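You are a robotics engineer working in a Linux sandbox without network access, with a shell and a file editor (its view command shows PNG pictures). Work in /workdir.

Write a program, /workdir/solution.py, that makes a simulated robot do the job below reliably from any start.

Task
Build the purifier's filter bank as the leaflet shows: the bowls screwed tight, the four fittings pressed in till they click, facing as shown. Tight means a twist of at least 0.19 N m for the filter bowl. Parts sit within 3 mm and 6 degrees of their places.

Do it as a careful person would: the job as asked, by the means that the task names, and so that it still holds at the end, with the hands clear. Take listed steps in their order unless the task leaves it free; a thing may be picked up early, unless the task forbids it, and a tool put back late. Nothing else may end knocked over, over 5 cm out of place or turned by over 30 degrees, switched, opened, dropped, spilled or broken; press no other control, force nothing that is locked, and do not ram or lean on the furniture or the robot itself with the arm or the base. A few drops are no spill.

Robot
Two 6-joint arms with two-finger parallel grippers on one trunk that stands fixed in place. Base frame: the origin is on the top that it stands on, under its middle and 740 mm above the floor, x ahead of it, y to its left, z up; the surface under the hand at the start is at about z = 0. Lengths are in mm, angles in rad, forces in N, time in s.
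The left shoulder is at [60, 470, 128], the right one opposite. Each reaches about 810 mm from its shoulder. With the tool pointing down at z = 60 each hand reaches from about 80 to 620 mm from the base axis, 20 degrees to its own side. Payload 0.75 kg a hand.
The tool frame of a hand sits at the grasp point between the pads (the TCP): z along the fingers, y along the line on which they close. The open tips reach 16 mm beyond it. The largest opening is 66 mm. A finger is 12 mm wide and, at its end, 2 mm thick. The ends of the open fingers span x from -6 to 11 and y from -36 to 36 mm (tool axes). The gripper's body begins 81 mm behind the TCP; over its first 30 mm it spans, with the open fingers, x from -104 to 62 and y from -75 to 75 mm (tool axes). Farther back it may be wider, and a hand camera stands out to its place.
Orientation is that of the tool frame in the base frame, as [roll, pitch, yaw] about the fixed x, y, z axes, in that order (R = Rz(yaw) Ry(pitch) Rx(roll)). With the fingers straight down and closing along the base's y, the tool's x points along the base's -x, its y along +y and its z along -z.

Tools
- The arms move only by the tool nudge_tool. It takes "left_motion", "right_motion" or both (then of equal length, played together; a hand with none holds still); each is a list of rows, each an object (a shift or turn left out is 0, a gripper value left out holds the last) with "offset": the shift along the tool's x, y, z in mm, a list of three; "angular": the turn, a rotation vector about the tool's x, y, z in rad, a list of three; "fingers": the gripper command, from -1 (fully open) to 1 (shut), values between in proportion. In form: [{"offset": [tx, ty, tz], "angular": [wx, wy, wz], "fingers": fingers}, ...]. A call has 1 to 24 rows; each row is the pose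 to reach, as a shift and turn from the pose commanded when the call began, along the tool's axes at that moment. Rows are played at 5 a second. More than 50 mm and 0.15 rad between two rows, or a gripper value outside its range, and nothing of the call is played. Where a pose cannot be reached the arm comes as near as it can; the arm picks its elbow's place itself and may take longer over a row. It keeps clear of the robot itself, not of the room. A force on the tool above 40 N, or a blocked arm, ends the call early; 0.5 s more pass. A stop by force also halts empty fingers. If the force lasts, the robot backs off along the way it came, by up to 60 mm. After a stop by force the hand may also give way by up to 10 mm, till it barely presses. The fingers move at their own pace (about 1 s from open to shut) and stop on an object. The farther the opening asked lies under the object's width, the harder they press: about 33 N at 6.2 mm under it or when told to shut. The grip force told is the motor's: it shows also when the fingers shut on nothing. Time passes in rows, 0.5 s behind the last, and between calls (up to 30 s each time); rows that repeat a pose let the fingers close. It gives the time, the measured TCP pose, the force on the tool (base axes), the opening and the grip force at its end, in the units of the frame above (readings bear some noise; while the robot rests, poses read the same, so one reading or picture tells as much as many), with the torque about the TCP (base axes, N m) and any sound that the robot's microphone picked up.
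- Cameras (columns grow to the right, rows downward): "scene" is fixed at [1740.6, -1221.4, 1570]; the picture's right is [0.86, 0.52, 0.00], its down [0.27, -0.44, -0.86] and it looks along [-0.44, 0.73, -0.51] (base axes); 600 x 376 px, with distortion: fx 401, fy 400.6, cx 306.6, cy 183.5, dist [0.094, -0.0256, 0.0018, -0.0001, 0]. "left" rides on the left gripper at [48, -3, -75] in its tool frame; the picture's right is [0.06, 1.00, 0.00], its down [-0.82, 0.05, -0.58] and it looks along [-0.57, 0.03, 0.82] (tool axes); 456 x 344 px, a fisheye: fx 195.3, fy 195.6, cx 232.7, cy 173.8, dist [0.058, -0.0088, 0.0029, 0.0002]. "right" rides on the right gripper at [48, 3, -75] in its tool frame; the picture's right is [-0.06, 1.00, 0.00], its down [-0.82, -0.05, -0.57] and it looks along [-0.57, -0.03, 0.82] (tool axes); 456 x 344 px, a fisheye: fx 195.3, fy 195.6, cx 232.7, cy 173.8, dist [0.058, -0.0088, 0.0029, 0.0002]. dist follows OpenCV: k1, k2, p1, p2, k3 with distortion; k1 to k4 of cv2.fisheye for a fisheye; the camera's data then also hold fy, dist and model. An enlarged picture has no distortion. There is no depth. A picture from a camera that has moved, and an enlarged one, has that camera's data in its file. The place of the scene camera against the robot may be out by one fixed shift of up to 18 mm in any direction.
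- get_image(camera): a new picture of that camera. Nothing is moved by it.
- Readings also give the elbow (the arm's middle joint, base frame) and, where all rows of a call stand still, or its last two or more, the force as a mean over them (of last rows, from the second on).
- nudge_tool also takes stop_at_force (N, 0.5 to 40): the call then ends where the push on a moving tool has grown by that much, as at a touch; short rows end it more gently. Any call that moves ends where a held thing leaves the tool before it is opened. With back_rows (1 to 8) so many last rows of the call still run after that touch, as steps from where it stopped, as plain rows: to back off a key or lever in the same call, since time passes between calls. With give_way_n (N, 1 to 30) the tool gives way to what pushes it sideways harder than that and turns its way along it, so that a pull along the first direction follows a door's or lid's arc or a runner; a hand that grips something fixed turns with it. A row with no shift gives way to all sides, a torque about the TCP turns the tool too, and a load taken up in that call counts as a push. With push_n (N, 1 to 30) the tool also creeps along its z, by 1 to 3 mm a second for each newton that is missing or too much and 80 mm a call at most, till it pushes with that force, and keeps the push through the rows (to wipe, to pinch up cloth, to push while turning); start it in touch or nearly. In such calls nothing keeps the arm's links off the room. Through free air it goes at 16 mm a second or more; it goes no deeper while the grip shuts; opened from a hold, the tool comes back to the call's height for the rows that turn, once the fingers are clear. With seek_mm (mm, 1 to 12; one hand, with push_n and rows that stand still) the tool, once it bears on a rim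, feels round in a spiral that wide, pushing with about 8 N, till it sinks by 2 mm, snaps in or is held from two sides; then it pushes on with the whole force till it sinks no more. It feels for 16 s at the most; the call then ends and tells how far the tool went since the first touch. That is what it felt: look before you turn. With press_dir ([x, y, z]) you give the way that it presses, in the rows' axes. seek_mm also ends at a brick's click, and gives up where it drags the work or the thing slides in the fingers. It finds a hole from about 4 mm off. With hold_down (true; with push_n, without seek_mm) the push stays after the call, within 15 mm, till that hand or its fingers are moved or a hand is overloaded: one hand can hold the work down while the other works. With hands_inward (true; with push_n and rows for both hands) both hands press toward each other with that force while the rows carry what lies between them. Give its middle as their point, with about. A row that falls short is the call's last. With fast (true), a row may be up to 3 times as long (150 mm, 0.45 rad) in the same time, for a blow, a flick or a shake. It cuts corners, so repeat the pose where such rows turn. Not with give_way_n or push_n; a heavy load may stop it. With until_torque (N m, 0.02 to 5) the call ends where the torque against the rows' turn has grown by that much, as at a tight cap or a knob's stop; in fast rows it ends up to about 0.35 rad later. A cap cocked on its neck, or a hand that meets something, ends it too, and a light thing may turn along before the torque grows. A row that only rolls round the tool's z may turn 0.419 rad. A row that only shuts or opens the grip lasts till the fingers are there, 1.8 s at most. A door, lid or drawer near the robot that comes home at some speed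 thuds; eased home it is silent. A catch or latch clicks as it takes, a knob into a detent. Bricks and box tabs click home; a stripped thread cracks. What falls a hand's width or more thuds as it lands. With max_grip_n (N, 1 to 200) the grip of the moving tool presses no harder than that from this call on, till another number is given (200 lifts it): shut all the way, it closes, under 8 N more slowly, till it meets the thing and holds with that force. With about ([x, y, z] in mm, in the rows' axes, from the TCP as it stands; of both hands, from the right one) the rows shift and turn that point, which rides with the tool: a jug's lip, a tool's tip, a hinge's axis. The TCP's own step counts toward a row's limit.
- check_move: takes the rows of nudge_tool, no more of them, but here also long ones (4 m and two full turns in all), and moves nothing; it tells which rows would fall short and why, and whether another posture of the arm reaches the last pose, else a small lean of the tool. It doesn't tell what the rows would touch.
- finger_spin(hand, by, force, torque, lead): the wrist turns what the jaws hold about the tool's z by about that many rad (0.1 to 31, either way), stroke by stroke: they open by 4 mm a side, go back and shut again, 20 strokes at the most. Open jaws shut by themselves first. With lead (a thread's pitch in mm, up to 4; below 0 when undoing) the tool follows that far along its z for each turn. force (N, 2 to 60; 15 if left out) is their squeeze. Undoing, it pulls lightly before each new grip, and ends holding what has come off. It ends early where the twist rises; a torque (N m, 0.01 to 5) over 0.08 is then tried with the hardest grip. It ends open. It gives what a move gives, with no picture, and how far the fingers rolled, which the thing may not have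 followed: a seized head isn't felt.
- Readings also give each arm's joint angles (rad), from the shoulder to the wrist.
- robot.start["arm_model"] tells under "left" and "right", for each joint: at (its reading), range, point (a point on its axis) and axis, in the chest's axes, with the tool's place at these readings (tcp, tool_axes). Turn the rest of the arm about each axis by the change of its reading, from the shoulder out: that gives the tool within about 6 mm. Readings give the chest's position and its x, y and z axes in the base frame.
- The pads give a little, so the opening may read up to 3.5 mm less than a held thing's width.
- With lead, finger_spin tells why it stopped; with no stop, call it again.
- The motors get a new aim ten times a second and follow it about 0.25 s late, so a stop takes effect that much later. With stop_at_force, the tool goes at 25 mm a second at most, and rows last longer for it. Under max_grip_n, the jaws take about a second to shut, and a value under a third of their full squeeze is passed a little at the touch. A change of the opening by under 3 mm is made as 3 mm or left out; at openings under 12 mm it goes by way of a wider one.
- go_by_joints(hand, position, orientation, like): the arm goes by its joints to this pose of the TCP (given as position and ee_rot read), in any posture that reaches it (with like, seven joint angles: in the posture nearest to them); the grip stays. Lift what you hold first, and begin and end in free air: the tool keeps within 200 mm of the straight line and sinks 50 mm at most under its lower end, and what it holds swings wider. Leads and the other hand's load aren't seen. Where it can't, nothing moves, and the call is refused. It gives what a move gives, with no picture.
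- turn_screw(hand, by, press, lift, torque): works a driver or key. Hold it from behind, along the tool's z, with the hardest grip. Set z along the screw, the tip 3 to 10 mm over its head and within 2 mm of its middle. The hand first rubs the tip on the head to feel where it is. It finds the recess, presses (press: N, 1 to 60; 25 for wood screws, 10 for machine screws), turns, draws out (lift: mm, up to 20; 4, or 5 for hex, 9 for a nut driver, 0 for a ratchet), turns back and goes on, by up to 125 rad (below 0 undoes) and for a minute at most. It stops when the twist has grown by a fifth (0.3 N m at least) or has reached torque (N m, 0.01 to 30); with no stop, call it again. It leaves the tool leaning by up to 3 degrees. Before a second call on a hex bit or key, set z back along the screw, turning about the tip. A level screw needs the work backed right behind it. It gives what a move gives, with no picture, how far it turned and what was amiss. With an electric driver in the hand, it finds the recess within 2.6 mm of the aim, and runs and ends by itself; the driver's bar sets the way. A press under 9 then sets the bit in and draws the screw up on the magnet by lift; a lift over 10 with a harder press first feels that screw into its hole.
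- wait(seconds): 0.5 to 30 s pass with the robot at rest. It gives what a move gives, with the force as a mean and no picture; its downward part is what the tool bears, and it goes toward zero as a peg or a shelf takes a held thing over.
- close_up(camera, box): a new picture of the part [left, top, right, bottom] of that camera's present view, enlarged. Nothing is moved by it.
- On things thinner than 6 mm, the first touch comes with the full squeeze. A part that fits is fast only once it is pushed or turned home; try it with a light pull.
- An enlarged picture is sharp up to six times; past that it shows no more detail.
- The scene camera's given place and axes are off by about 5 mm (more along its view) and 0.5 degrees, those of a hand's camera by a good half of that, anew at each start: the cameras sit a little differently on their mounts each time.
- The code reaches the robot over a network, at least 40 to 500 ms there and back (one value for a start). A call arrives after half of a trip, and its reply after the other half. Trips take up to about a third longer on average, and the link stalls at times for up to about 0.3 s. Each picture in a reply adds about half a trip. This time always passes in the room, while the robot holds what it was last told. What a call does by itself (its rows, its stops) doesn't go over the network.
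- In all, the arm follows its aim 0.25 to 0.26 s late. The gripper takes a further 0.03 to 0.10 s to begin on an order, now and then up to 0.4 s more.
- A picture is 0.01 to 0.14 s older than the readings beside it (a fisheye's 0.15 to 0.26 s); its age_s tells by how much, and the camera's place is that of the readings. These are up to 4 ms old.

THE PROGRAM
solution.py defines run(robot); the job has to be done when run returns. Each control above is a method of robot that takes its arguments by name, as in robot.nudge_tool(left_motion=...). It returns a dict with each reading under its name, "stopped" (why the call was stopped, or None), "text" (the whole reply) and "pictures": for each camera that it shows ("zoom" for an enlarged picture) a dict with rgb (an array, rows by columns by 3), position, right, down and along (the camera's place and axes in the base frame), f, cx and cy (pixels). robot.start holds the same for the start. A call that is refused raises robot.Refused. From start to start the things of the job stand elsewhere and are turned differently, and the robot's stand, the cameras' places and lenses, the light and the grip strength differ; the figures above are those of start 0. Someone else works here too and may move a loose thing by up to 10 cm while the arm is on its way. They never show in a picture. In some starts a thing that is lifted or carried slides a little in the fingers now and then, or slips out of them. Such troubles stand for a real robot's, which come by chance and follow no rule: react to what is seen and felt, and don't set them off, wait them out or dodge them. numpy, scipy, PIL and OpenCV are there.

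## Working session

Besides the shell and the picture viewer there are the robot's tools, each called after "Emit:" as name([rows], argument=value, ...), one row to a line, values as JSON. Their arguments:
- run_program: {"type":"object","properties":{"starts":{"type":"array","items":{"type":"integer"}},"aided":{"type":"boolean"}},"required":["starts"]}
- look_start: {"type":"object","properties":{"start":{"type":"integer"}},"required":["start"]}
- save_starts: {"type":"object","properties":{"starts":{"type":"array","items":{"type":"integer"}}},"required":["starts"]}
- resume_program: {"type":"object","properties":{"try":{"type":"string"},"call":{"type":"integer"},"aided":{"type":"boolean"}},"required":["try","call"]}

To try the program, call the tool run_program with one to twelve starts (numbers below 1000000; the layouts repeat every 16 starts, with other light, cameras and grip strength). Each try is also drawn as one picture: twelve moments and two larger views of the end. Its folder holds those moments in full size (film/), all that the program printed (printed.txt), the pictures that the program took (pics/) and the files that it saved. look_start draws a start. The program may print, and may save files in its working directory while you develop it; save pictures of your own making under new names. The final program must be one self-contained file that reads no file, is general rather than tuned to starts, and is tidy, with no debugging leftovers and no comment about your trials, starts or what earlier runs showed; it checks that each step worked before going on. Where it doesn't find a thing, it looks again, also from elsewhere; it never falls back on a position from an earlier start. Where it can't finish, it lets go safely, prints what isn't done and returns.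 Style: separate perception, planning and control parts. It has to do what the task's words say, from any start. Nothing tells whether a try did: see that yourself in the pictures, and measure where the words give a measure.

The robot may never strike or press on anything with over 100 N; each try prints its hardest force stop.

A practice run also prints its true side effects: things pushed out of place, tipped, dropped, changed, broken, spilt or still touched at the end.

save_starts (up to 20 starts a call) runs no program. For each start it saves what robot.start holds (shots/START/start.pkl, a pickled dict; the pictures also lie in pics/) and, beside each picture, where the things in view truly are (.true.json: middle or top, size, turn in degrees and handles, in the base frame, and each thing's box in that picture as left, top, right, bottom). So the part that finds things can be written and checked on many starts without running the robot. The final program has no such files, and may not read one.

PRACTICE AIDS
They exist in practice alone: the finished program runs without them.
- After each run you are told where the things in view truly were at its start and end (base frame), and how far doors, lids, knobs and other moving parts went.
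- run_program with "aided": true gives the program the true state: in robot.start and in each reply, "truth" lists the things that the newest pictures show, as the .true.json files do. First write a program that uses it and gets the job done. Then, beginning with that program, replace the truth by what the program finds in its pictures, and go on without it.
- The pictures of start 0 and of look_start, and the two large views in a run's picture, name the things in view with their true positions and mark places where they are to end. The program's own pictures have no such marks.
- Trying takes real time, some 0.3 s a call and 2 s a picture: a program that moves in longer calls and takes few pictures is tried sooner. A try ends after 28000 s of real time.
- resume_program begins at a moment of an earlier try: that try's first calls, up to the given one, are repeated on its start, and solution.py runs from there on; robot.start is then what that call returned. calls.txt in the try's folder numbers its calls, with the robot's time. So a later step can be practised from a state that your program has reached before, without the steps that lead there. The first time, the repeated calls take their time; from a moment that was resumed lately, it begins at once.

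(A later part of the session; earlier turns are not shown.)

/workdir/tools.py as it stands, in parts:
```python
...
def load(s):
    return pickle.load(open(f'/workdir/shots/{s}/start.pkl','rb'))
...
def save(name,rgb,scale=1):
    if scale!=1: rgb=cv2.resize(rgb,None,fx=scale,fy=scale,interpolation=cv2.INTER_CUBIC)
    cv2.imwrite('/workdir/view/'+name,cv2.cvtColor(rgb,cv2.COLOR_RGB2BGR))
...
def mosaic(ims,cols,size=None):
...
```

```bash
cd /workdir; cat src/50_control.py dev/recorder.py dev/e1.py dev/e2.py build.py tools.py mos.py
```

```text
# ======================================================================================
# Control
# ======================================================================================

FULL_OPENING = 66.0


class Trouble(Exception):
    """A step did not work out."""


class Link:
    """The calls to the robot, and its latest readings."""

    def __init__(self, robot):
        self.robot, self.readings = robot, robot.start

    def call(self, name, **arguments):
        try:
            reply = getattr(self.robot, name)(**arguments)
        except self.robot.Refused as refusal:
            raise Trouble(f"the robot refused {name}: {refusal}") from None
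        if "left_position" in reply:
            self.readings = reply
        return reply

    def close_up(self, camera, pose, points, border):
        """An enlarged picture that takes in these points and some pixels round them."""
        lens = self.robot.start["pictures"][camera]
        size = np.array(lens["rgb"].shape[1::-1])
        pixels = np.clip(lens_pixels(lens, pose, points), 0, size)
        low, high = pixels.min(0) - border, pixels.max(0) + border
        grow = np.maximum(76 - (high - low), 0) / 2
        box = np.r_[np.maximum(low - grow, 0), np.minimum(high + grow, size)]
        return self.call("close_up", camera=camera, box=[int(round(b)) for b in box])["pictures"]["zoom"]


class Arm:
    """Moves one hand along true poses.

    A soft joint rests off its aim by a sag, and trails it by a friction band in the way that
    it moves. Both are added to the aims, and are learnt anew after each move."""

    SAG = np.array([0.0, 0.024, 0.008, 0.0, 0.001, 0.0])
    BAND = np.array([0.003, 0.019, 0.008, 0.0025, 0.0035, 0.0035])
    ROW_MM, ROW_RAD, ROWS_A_CALL = 46.0, 0.14, 24

    def __init__(self, link, side):
        self.link, self.side = link, side
        start = link.robot.start
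        self.kinematics = Kinematics(np.add(start["chest position"], start["arm_model"][side]["point"][1]))
        self.model = ArmModel(self.kinematics, self.read_pose().inverse() @ camera_pose(start["pictures"][side]))
        self.sag = self.SAG.copy()
        self.commanded = self.read_pose()
        self.way = np.zeros(6)

    # -- readings ------------------------------------------------------------------------

    def reading(self, name):
        return self.link.readings[f"{self.side}_{name}"]

    def read_pose(self):
        return Pose(self.reading("position"), Rotation.from_euler("xyz", self.reading("ee_rot")).as_matrix())

    @property
    def q(self):
        return self.kinematics.inverse(self.read_pose())

    @property
    def tool(self):
        return self.model.tool(self.q)

    @property
    def opening(self):
        return self.reading("grip_width")

    def look(self, points, border=12):
        """A close view of some points from this hand's camera."""
        picture = self.link.close_up(self.side, self.tool @ self.model.mount, np.atleast_2d(points), border)
        q = self.model.readings_of(picture)
        view = View(picture, self.model.tool(q) @ self.model.mount)
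        view.q = q
        return view

    # -- moves ---------------------------------------------------------------------------

    def travel(self, tool):
        """Goes to a pose by the joints, which also makes the commanded pose known."""
        self.commanded = self.kinematics.forward(self.model.readings(tool) - self.sag)
        self.link.call("go_by_joints", hand=self.side, position=self.commanded.p.tolist(),
                       orientation=Rotation.from_matrix(self.commanded.R).as_euler("xyz").tolist())

    def play(self, aims, opening=None, **options):
        """Sends joint aims as rows. Gives why the arm was stopped, or None."""
        poses, last = [], self.commanded
        for aim in aims:
            pose = self.kinematics.forward(aim)
            twist = last.twist_to(pose)
            count = int(max(np.linalg.norm(twist[:3]) / self.ROW_MM, np.linalg.norm(twist[3:]) / self.ROW_RAD)) + 1
            poses += [last.twisted(twist * (i + 1) / count) for i in range(count)]
            last = pose
        fingers = {} if opening is None else {"fingers": float(np.clip(1 - 2 * opening / FULL_OPENING, -1, 1))}
        for first in range(0, len(poses), self.ROWS_A_CALL):
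            batch = poses[first:first + self.ROWS_A_CALL]
            steps = [self.commanded.inverse() @ pose for pose in batch]
            rows = [{"offset": s.p.tolist(), "angular": turn_vector(s.R).tolist(), **fingers} for s in steps]
            reply = self.link.call("nudge_tool", **{f"{self.side}_motion": rows}, **options)
            self.commanded = batch[-1]
            if reply["stopped"]:
                return reply["stopped"]
        return None

    def aims_along(self, poses, speed):
        """Joint aims that take the tool along straight lines through these poses."""
        aims, last, anchor = [], self.tool, self.q
        for pose in poses:
            twist = last.twist_to(pose)
            count = int(max(np.linalg.norm(twist[:3]), 300 * np.linalg.norm(twist[3:])) / (0.2 * speed)) + 1
            for i in range(count):
                q = self.model.readings(last.twisted(twist * (i + 1) / count))
                moving = np.abs(q - anchor) > 0.0012
                self.way = np.where(moving, np.sign(q - anchor), self.way)
                anchor = np.where(moving, q, anchor)
                aims.append(q - self.sag + self.way * self.BAND)
            last = pose
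        return aims

    def move(self, *poses, speed=170.0, rest=1, opening=None):
        aims = self.aims_along(poses, speed)
        return self.play(aims + aims[-1:] * rest, opening)
import pickle, time, traceback
np.set_printoptions(suppress=True,linewidth=200,precision=2)
LOG=[]; OUT=open('out.txt','w'); ARMS=[]; VIEWS=[]; T0=time.time()
def say(*a):
    print(f'[{len(LOG)}]',*a,file=OUT,flush=True)
_call=Link.call
def _logged(self,name,**k):
    t=time.time(); r=_call(self,name,**k)
    LOG.append((name,k,{a:b for a,b in r.items() if a!='pictures'},{a.side:(a.commanded.p,a.commanded.R) for a in ARMS},time.time()-t))
    if r.get('stopped'): say('STOPPED',name,r['stopped'])
    extra=[l for l in r['text'].split('\n') if not l.startswith(('time','left_','right_','chest','left joints','right joints','taken')) and 'times; it has' not in l]
    if extra: say('TEXT',extra)
    return r
Link.call=_logged
_init=Arm.__init__
def _init2(self,*a,**k): _init(self,*a,**k); ARMS.append(self)
Arm.__init__=_init2
_look=Arm.look
def _look2(self,*a,**k):
    v=_look(self,*a,**k)
    VIEWS.append(dict(call=len(LOG),side=self.side,rgb=v.rgb.astype(np.uint8),f=v.f,cx=v.centre[0],cy=v.centre[1],p=v.pose.p,R=v.pose.R,q=v.q,tool=(self.model.tool(v.q).p,self.model.tool(v.q).R),opening=self.opening,truth=LOG[-1][2].get('truth')))
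    v.index=len(VIEWS)-1
    return v
Arm.look=_look2
def dump():
    pickle.dump(dict(log=LOG,views=VIEWS,errors={a.side:a.model.errors for a in ARMS},mounts={a.side:(a.model.nominal_mount.p,a.model.nominal_mount.R) for a in ARMS}),open('log.pkl','wb'))
    say('real time',round(time.time()-T0),'cpu',round(time.process_time()),'pictures',len(VIEWS))
def tr(r,name): return [t for t in r['truth'] if t['name']==name]
def recorded(f):
    def g(robot):
        try: f(robot)
        except Exception: say(traceback.format_exc()); print('EXCEPTION')
        dump()
    return g
def aimed(arm,target,heading,lean,roll,dist):
    while True:
        R=tool_axes(bearing(target-arm.kinematics.shoulder)+heading,lean)@turn(Z*roll)
        t=Pose(target-R[:,2]*dist,R)
        if arm.kinematics.stretch(t)<580 or lean>1.1: return t
        lean+=0.03
def calib(link,L,R):
    S=[]; head=None
    for arm,sg in ((L,1),(R,-1)):
        arm.travel(Pose([350,sg*430,300],tool_axes(0,0.1)))
    for arm,sg in ((L,1),(R,-1)):
        t=np.array([460,0,40.]) if head is None else head.at([0,0,40])
        for i,(hd,lean,roll,dist) in enumerate([(.5,.15,.2,230),(.7,.55,0,190),(0,.75,.6,190),(-.3,.3,-.3,130),(-.1,.1,.9,130),(.6,.3,-.6,130)]):
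            arm.move(aimed(arm,t,sg*hd,lean,-sg*roll,dist),rest=2)
            hp=head or upright([460,0,0])
            v=arm.look(hp.at([[x,y,40] for x in (-55,60) for y in (-135,135)]),45 if i==0 else 15)
            res=None
            if i>=2:
                b=Body(HEAD,head,spread_of(4,4,4,.02,.02,.02)); f=fit_body(v,b,(),(14,10,6,4,3))
                if f.share>0.55: res=b,f
            if res is None: res=find_head(v); say('search')
            if res is None or res[1].share<0.5: say('not found'); continue
            b,f=res
            S.append(Sighting.of(arm.model,v.q,v,b,f))
            head,mis=calibrate([L.model,R.model],S,head or upright(b.pose.p*[1,1,0],b.pose.yaw)); t=head.at([0,0,40])
            say(arm.side,i,'q',v.q,f.count,round(f.share,2),'seen',b.pose.p,'head',head.p,round(head.yaw/DEG,2),np.array(mis))
        arm.move(Pose([350,sg*330,280],tool_axes(-sg*.4,0.2)))
    for a in (L,R): say(a.side,a.model.errors[:8]/DEG,a.model.errors[8:11],a.model.errors[11:]/DEG)
    return head
def aimed(arm,target,heading,lean,roll,dist):
    while True:
        R=tool_axes(bearing(target-arm.kinematics.shoulder)+heading,lean)@turn(Z*roll)
        t=Pose(target-R[:,2]*dist,R)
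        if arm.kinematics.stretch(t)<580 or lean>1.1: return t
        lean+=0.03
def calib(link,L,R):
    S=[]; head=None
    for arm,sg in ((L,1),(R,-1)):
        arm.travel(Pose([350,sg*430,300],tool_axes(0,0.1)))
    for arm,sg in ((L,1),(R,-1)):
        t=np.array([460,0,40.]) if head is None else head.at([0,0,40])
        for i,(hd,lean,roll,dist) in enumerate([(.5,.15,.2,230),(.7,.55,0,190),(0,.75,.6,190),(-.3,.3,-.3,130),(-.1,.1,.9,130),(.6,.3,-.6,130)]):
            arm.move(aimed(arm,t,sg*hd,lean,-sg*roll,dist),rest=2)
            hp=head or upright([460,0,0])
            v=arm.look(hp.at([[x,y,40] for x in (-55,60) for y in (-135,135)]),45 if i==0 else 15)
            res=None
            if i>=2:
                b=Body(HEAD,head,spread_of(4,4,4,.02,.02,.02)); f=fit_body(v,b,(),(14,10,6,4,3))
                if f.share>0.55: res=b,f
            if res is None: res=find_head(v); say('search')
            if res is None or res[1].share<0.5: say('not found'); continue
            b,f=res
            S.append(Sighting.of(arm.model,v.q,v,b,f))
            head,mis=calibrate([L.model,R.model],S,head or upright(b.pose.p*[1,1,0],b.pose.yaw)); t=head.at([0,0,40])
            say(arm.side,i,'q',v.q,f.count,round(f.share,2),'seen',b.pose.p,'head',head.p,round(head.yaw/DEG,2),np.array(mis))
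        arm.move(Pose([350,sg*330,280],tool_axes(-sg*.4,0.2)))
    for a in (L,R): say(a.side,a.model.errors[:8]/DEG,a.model.errors[8:11],a.model.errors[11:]/DEG)
    return head
@recorded
def run(robot):
    link=Link(robot); L=Arm(link,'left'); R=Arm(link,'right')
    head=calib(link,L,R); say(tr(robot.start,'filter head'))
    T=lambda n,i=0: np.array(tr(robot.start,n)[i]['centre'])
    def shots(arm,c,r,h,views):
        for hd,lean,dist in views:
            t=aimed(arm,c,hd,lean,0,dist)
            arm.move(arm.tool.shifted(Z*max(0,190-arm.tool.p[2])),t.shifted(Z*max(0,190-t.p[2])),t,rest=2)
            say('err',t.twist_to(arm.tool)*[1,1,1,57,57,57])
            arm.look(c+np.array([[x,y,z] for x in (-r,r) for y in (-r,r) for z in (-h,h)]),8)
    tube=T('core tube',1); seal=T('rubber seal',1); ex=unit((seal-tube)*[1,1,0]); ey=np.cross(Z,ex)
    shots(L,tube,10,48,[(0,0.1,100),(.3,.7,130)])
    shots(L,seal,17,5,[(0,0.0,60),(.8,.3,70)])
    for y,z in ((-88,21),(-36,25),(30,37),(78,25)):
        shots(L,(seal+ex*85+ey*y)*[1,1,0]+Z*z,20,22,[(0,0.2,65),(.7,.4,75),(-.7,.4,75)])
    L.move(L.tool.shifted(Z*120),Pose([350,330,280],tool_axes(-.4,0.2)))
    for n in ('sediment cartridge','carbon cartridge','mineral cartridge'):
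        shots(R,T(n),20,40,[(0,0.1,125),(.6,.4,140)])
    shots(R,T('end cap',0),18,7,[(0,0.1,115),(-.9,.5,130)])
    shots(R,T('filter bowl',1),30,56,[(0,0.1,110),(.3,.7,130)])
    shots(R,T('filter bowl',0),60,30,[(0,0.1,110),(.6,.6,130)])
    R.move(R.tool.shifted(Z*120))
    rng=np.random.default_rng(0)
    for arm in (R,):
        t=aimed(arm,head.at([0,-80,160]),0,.3,0,0); arm.move(t,rest=2)
        for k in range(8):
            t=t.shifted(rng.normal(size=3)*(15 if k%2 else 2))
            for it in range(3):
                arm.move(t,rest=1,speed=60)
                say(k,it,t.twist_to(arm.tool)*[1,1,1,57,57,57],(arm.q-arm.model.readings(t))*1000,arm.way,arm.reading('wrist_force'))
"""build.py [experiment.py]: joins src/*.py into solution.py; an experiment is appended with the recorder."""
import sys,glob
parts=[open(f).read().strip('\n') for f in sorted(glob.glob('/workdir/src/*.py'))]
text='\n\n\n'.join(parts)+'\n'
open('/workdir/dev/lib.py','w').write(text)
if len(sys.argv)>1:
    text+='\n\n'+open('/workdir/dev/recorder.py').read()+'\n\n'+open(sys.argv[1]).read()
open('/workdir/solution.py','w').write(text)
compile(text,'solution.py','exec')
import pickle, json, numpy as np, cv2
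def load(s):
    return pickle.load(open(f'/workdir/shots/{s}/start.pkl','rb'))
def truth(s):
    return json.load(open(f'/workdir/shots/{s}/pics/000_scene.true.json'))['things']
def save(name,rgb,scale=1):
    if scale!=1: rgb=cv2.resize(rgb,None,fx=scale,fy=scale,interpolation=cv2.INTER_CUBIC)
    cv2.imwrite('/workdir/view/'+name,cv2.cvtColor(rgb,cv2.COLOR_RGB2BGR))
def proj(c,P):
    P=np.atleast_2d(np.asarray(P,float))-c['position']
    x,y,z=P@c['right'],P@c['down'],P@c['along']
    m=c.get('model'); fy=c.get('fy',c['f'])
    if m=='fisheye':
        r=np.hypot(x,y)+1e-12; t=np.arctan2(r,z); k=c['dist']
        td=t*(1+k[0]*t**2+k[1]*t**4+k[2]*t**6+k[3]*t**8)
        return np.c_[c['cx']+c['f']*td*x/r,c['cy']+fy*td*y/r]
    x,y=x/z,y/z
    if m=='radial':
        k1,k2,p1,p2,k3=c['dist']; r2=x*x+y*y; s=1+k1*r2+k2*r2**2+k3*r2**3
        x,y=x*s+2*p1*x*y+p2*(r2+2*x*x),y*s+p1*(r2+2*y*y)+2*p2*x*y
    return np.c_[c['cx']+c['f']*x,c['cy']+fy*y]
def mosaic(ims,cols,size=None):
    if size: ims=[cv2.resize(i,size,interpolation=cv2.INTER_AREA if i.shape[1]>size[0] else cv2.INTER_CUBIC) for i in ims]
    h=max(i.shape[0] for i in ims); w=max(i.shape[1] for i in ims)
    rows=(len(ims)+cols-1)//cols
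    out=np.zeros((rows*h,cols*w,3),np.uint8)
    for k,i in enumerate(ims):
        out[k//cols*h:k//cols*h+i.shape[0],k%cols*w:k%cols*w+i.shape[1]]=i
    return out
import sys,cv2,glob
from tools import *
cols=int(sys.argv[1]); sc=float(sys.argv[2]); ims=[]
for f in sys.argv[3:]:
    i=cv2.imread(f)[:,:,::-1].copy()
    if sc!=1: i=cv2.resize(i,None,fx=sc,fy=sc,interpolation=cv2.INTER_AREA if sc<1 else cv2.INTER_CUBIC)
    cv2.putText(i,f.split('/')[-1][:-4],(3,14),0,0.5,(255,0,255),1); ims.append(i)
save('a.png',mosaic(ims,cols))
```

```bash
cd /workdir; cat > dev/showv.py <<'E'
"""showv.py run cols scale i j k... : mosaic of logged views -> view/a.png"""
import sys,pickle,cv2,numpy as np
sys.path.insert(0,'/workdir')
from tools import *
d=pickle.load(open(f'/workdir/runs/{sys.argv[1]}/log.pkl','rb')); cols=int(sys.argv[2]); sc=float(sys.argv[3]); ims=[]
idx=[]
for a in sys.argv[4:]:
    if ':' in a: s,e=a.split(':'); idx+=list(range(int(s),min(int(e or 9999),len(d['views']))))
    else: idx.append(int(a))
for k in idx:
    v=d['views'][k]; i=v['rgb'].copy()
    if sc!=1: i=cv2.resize(i,None,fx=sc,fy=sc,interpolation=cv2.INTER_AREA if sc<1 else cv2.INTER_CUBIC)
    cv2.putText(i,f"{k} {v['side'][0]} c{v['call']}",(3,14),0,0.5,(255,0,255),1); ims.append(i)
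save('a.png',mosaic(ims,cols))
E
python3 dev/showv.py 007_start0 4 1 12:28; cp view/a.png view/b.png; python3 dev/showv.py 007_start0 4 1 28:40
```

```text
(no output)
```

View /workdir/start0/pics/000_scene.png

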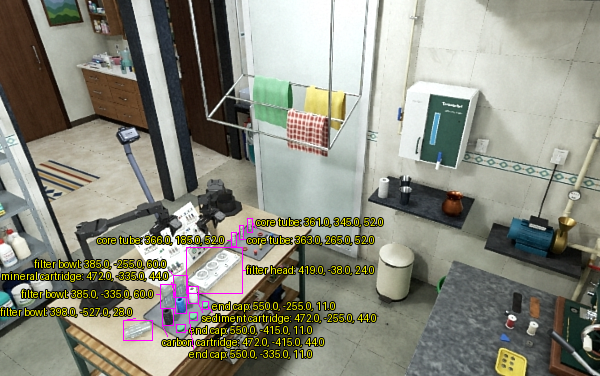

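View /workdir/view/b.png

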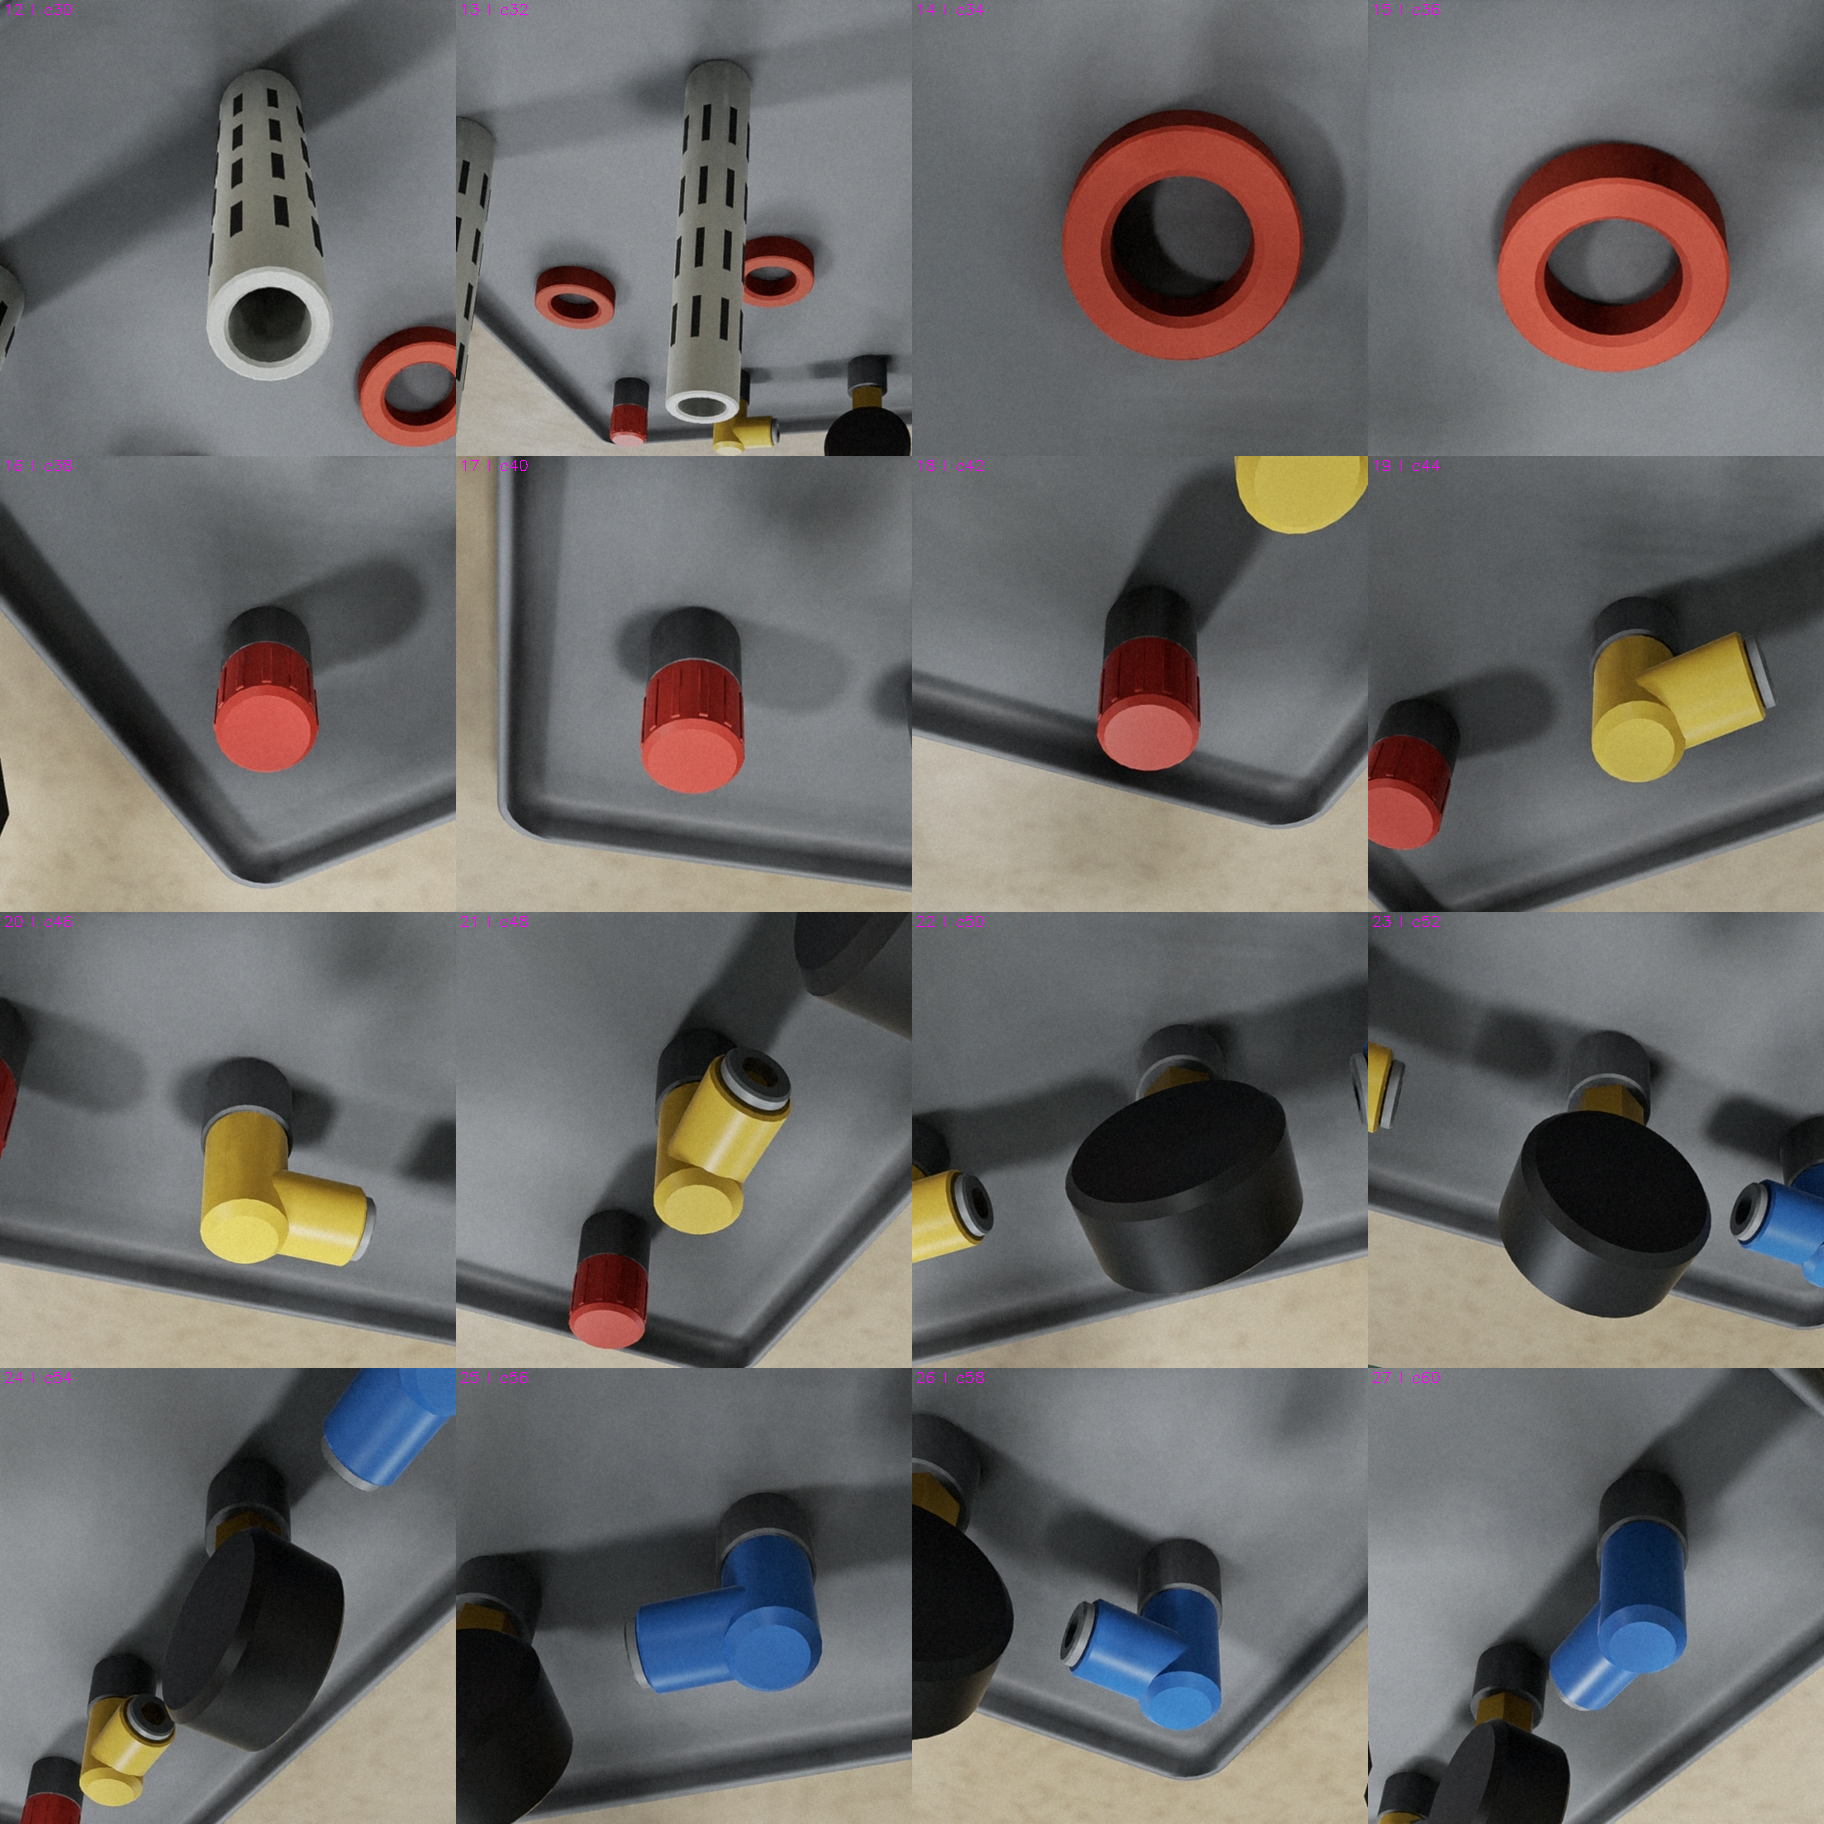

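View /workdir/view/a.png

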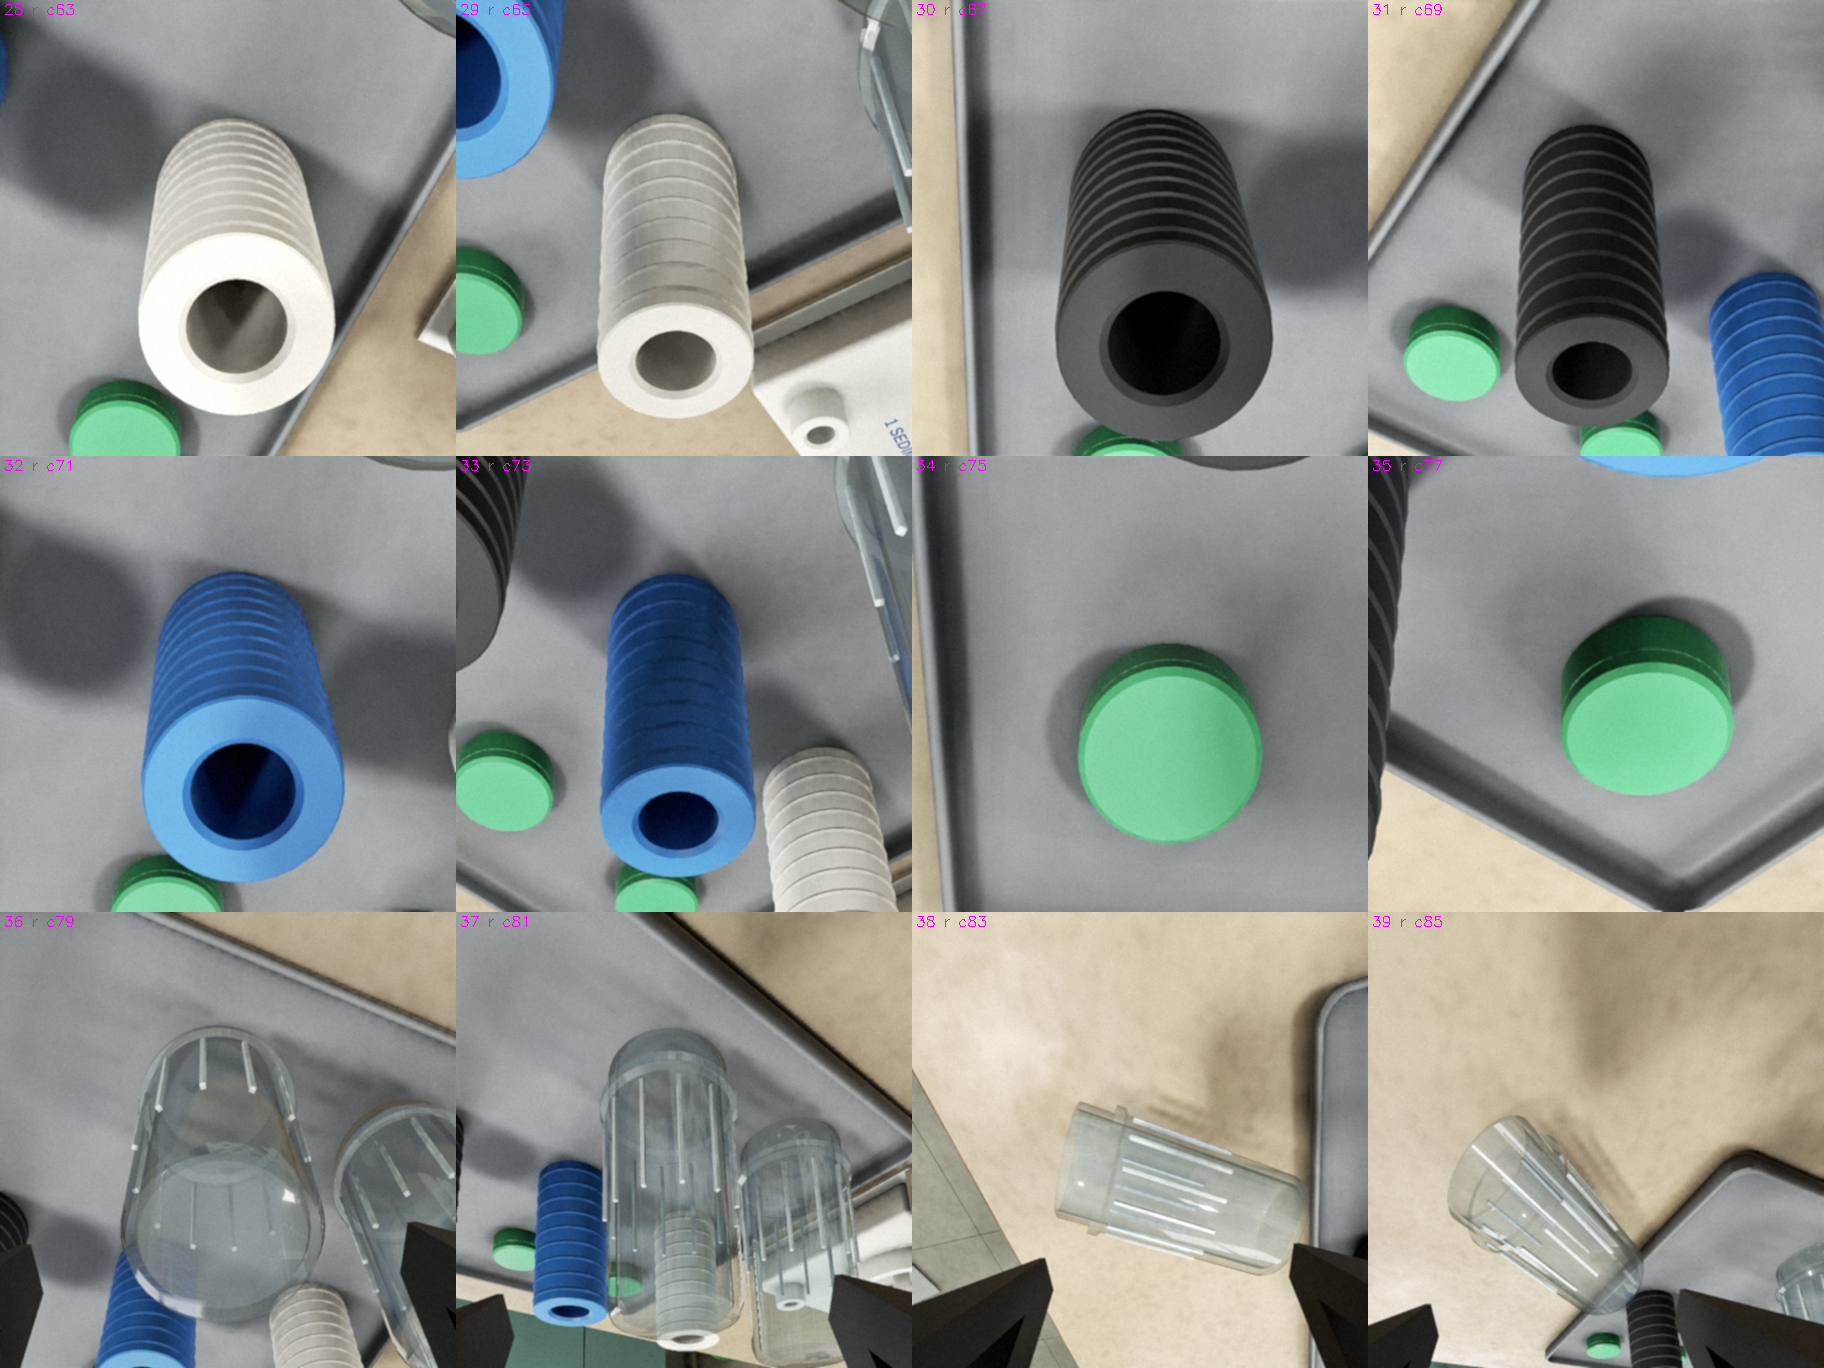

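```bash
cd /workdir; cat runs/007_start0/out.txt | tail -90 | cut -c1-220 | head -50; python3 - <<'E'
import pickle
d=pickle.load(open('runs/007_start0/log.pkl','rb'))
seen={}
for v in d['views']:
    for t in v['truth'] or []:
        seen[(t['name'],tuple(t.get('centre',t.get('top',[]))))]=t
for k,t in sorted(seen.items()): print({a:b for a,b in t.items() if a!='box'})
E
```

```text
[4] search
[4] left 0 q [-1.03  0.47  0.88  0.24  1.49 -0.85] 301 0.75 seen [395.74 -40.28   2.04] head [425.51 -29.8    0.  ] -0.4 [0.41]
[6] search
[6] left 1 q [-1.21  0.44  1.12  0.39  1.29 -1.04] 329 0.81 seen [424.94 -30.8   -0.3 ] head [427.26 -25.05   0.  ] 1.61 [0.43 0.75]
[8] left 2 q [-0.93  0.01  1.88 -0.08  0.48 -0.56] 353 0.8 seen [427.91 -22.74   0.34] head [429.21 -23.92   0.  ] 2.37 [0.72 0.7  0.43]
[10] left 3 q [-0.88  0.62  0.88 -0.18  1.35  0.7 ] 370 0.85 seen [432.31 -22.54   0.56] head [430.83 -24.74   0.  ] 2.25 [1.1  0.97 0.86 0.52]
[12] left 4 q [-0.91  0.64  0.83 -0.11  1.38 -0.74] 326 0.75 seen [430.62 -24.87   0.12] head [431.   -24.98   0.  ] 2.2 [1.08 1.03 0.82 0.52 0.4 ]
[14] left 5 q [-1.04  0.68  0.8   0.14  1.41 -0.07] 341 0.79 seen [430.64 -25.24   0.47] head [430.75 -25.24   0.  ] 2.17 [1.25 0.86 0.75 0.77 0.45 1.21]
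[17] search
[17] right 0 q [ 1.01  0.44  0.87 -0.17  1.58  0.81] 299 0.66 seen [418.1  -51.48 -10.03] head [420.22 -32.96   0.  ] 0.95 [1.26 0.87 0.72 0.77 0.44 1.21 0.19]
[19] search
[19] right 1 q [ 1.18  0.26  1.43 -0.5   1.22  1.16] 332 0.72 seen [422.99 -36.03   0.22] head [424.08 -30.18   0.  ] 1.39 [1.26 0.87 0.72 0.77 0.44 1.21 0.98 0.58]
[21] right 2 q [ 0.87 -0.13  2.06  0.    0.5   0.64] 353 0.64 seen [425.08 -30.19   2.48] head [421.73 -31.9    0.  ] 1.12 [1.25 0.86 0.73 0.78 0.44 1.21 1.23 1.06 0.65]
[23] right 3 q [ 0.8   0.43  1.22  0.13  1.26 -0.67] 379 0.79 seen [420.75 -30.17   0.16] head [420.3  -32.85   0.  ] 0.93 [1.28 0.89 0.69 0.77 0.43 1.21 1.36 1.66 0.48 1.08]
[25] right 4 q [0.85 0.63 0.83 0.03 1.58 0.81] 339 0.65 seen [420.96 -33.1   -0.13] head [420.22 -33.03   0.  ] 0.96 [1.24 0.85 0.76 0.78 0.45 1.21 1.58 1.8  0.6  0.98 1.34]
[27] right 5 q [ 0.97  0.47  1.15 -0.18  1.34  0.16] 337 0.73 seen [420.57 -33.25  -0.34] head [420.2  -33.06   0.  ] 0.97 [1.23 0.84 0.77 0.79 0.46 1.2  1.66 1.68 0.53 1.04 1.4  1.  ]
[28] left [-1.25  0.51 -0.34  4.56  0.25 -2.54  0.01  0.04] [-0.58  0.06  4.94] [ 0.16 -0.27 -0.07]
[28] right [ 1.06 -0.13 -0.27 -0.76 -2.15 -0.83 -0.05 -0.02] [ 4.35 -0.88 -3.56] [-0.27  0.09 -0.  ]
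[28] [{'name': 'filter head', 'centre': [419.0, -38.0, 24.0], 'size': [300.0, 132.0, 47.0], 'yaw': 91.0, 'tilt': 0, 'foot_top_z': [0.0, 47.0]}]
[29] err [-0.77 -0.02  1.97 -0.12 -0.16 -0.16]
[31] err [-1.35  0.88  3.57 -0.56 -0.05 -0.32]
[33] err [ 0.79  1.91  0.37 -0.18 -0.18 -0.07]
[35] err [ 0.54 -1.9   4.25 -0.26 -0.12 -0.24]
[37] err [ 1.09  1.58 -2.52 -0.07  0.11 -0.18]
[39] err [-1.03 -1.24  1.31 -0.3   0.17  0.03]
[41] err [-1.16  2.36  0.    0.16  0.24 -0.26]
[43] err [ 1.45 -2.19  2.29 -0.05 -0.11  0.04]
[45] err [ 1.05  1.32  0.7  -0.11  0.14 -0.52]
[47] err [ 1.39  1.87  0.01  0.27 -0.01 -0.31]
[49] err [ 0.02 -1.08  1.56  0.07  0.09 -0.15]
[51] err [-0.83 -0.6   1.93  0.02 -0.26 -0.26]
[53] err [-1.71  2.67 -0.05  0.09  0.1  -0.2 ]
[55] err [ 0.2   0.23  1.28 -0.02 -0.04 -0.24]
[57] err [ 1.35 -1.33  1.77 -0.34 -0.12 -0.15]
[59] err [ 3.11  0.84  0.42  0.03 -0.14 -0.3 ]
[62] err [ 1.49  1.53  0.03  0.04 -0.14  0.18]
[64] err [ 2.46 -0.66  3.65 -0.06 -0.39  0.13]
[66] err [ 0.46 -0.62  1.88 -0.04 -0.32 -0.1 ]
[68] err [ 0.43  1.09  0.88 -0.03 -0.4  -0.13]
[70] err [-0.38  0.05  1.05  0.16 -0.4  -0.05]
[72] err [-0.15 -0.9   1.23 -0.2  -0.2   0.2 ]
[74] err [-0.45  1.42  1.96  0.12 -0.2   0.03]
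[76] err [-0.26  0.87  0.99  0.35  0.05 -0.21]
[78] err [-0.57  0.04  0.42  0.26 -0.4   0.17]
[80] err [-0.22 -2.74  2.57 -0.16 -0.59 -0.06]
[82] err [ 0.73 -0.8   2.75 -0.2  -0.27 -0.25]
[84] err [ 1.09 -2.43  0.54 -0.69 -0.41 -0.02]
[88] 0 0 [ 1.12 -1.04  2.01  0.07 -0.06 -0.2 ] [-3.01 -1.77 -3.75 -0.01  3.85  0.59] [ 1.  1. -1. -1.  1.  1.] [-3.7, -4.3, -2.5]
[89] 0 1 [ 0.82 -0.73  0.5   0.04 -0.02 -0.31] [-1.85 -0.43 -0.89 -0.84  0.62  3.94] [ 1.  1.  1. -1. -1.  1.] [-0.3, 0.2, 1.4]
[90] 0 2 [ 0.72 -0.72  0.1  -0.05 -0.1  -0.06] [-1.37 -0.42  0.42 -1.77 -0.62 -0.09] [ 1.  1.  1. -1. -1. -1.] [0.7, 1.6, 1.9]
{'name': 'carbon cartridge', 'centre': [472.0, -415.0, 44.0], 'size': [38.0, 38.0, 79.0], 'yaw': 90.0, 'tilt': 0, 'foot_top_z': [4.0, 83.0]}
{'name': 'core tube', 'centre': [361.0, 345.0, 52.0], 'size': [18.0, 18.0, 96.0], 'yaw': 92.0, 'tilt': 0, 'foot_top_z': [4.0, 100.0]}
{'name': 'core tube', 'centre': [363.0, 265.0, 52.0], 'size': [18.0, 18.0, 96.0], 'yaw': 92.0, 'tilt': 0, 'foot_top_z': [4.0, 100.0]}
{'name': 'core tube', 'centre': [366.0, 185.0, 52.0], 'size': [18.0, 18.0, 96.0], 'yaw': 92.0, 'tilt': 0, 'foot_top_z': [4.0, 100.0]}
{'name': 'end cap', 'centre': [550.0, -415.0, 11.0], 'size': [34.0, 34.0, 14.0], 'yaw': 90.0, 'tilt': 0, 'foot_top_z': [4.0, 18.0]}
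{'name': 'end cap', 'centre': [550.0, -335.0, 11.0], 'size': [34.0, 34.0, 14.0], 'yaw': 90.0, 'tilt': 0, 'foot_top_z': [4.0, 18.0]}
{'name': 'end cap', 'centre': [550.0, -255.0, 11.0], 'size': [34.0, 34.0, 14.0], 'yaw': 90.0, 'tilt': 0, 'foot_top_z': [4.0, 18.0]}
{'name': 'filter bowl', 'centre': [385.0, -335.0, 60.0], 'size': [58.0, 58.0, 112.0], 'yaw': 90.0, 'tilt': 0, 'foot_top_z': [4.0, 116.0]}
{'name': 'filter bowl', 'centre': [385.0, -255.0, 60.0], 'size': [58.0, 58.0, 112.0], 'yaw': 90.0, 'tilt': 0, 'foot_top_z': [4.0, 116.0]}
{'name': 'filter bowl', 'centre': [398.0, -527.0, 28.0], 'size': [58.0, 58.0, 112.0], 'yaw': 58.0, 'tilt': 91, 'foot_top_z': [-2.0, 58.0]}
{'name': 'filter head', 'centre': [419.0, -38.0, 24.0], 'size': [300.0, 132.0, 47.0], 'yaw': 91.0, 'tilt': 0, 'foot_top_z': [0.0, 47.0]}
{'name': 'mineral cartridge', 'centre': [472.0, -335.0, 44.0], 'size': [38.0, 38.0, 79.0], 'yaw': 90.0, 'tilt': 0, 'foot_top_z': [4.0, 83.0]}
{'name': 'rubber seal', 'centre': [441.0, 348.0, 9.0], 'size': [32.0, 32.0, 9.0], 'yaw': 92.0, 'tilt': 0, 'foot_top_z': [4.0, 13.0]}
{'name': 'rubber seal', 'centre': [443.0, 268.0, 9.0], 'size': [32.0, 32.0, 9.0], 'yaw': 92.0, 'tilt': 0, 'foot_top_z': [4.0, 13.0]}
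{'name': 'rubber seal', 'centre': [446.0, 188.0, 9.0], 'size': [32.0, 32.0, 9.0], 'yaw': 92.0, 'tilt': 0, 'foot_top_z': [4.0, 13.0]}
{'name': 'sediment cartridge', 'centre': [472.0, -255.0, 44.0], 'size': [38.0, 38.0, 79.0], 'yaw': 90.0, 'tilt': 0, 'foot_top_z': [4.0, 83.0]}
```

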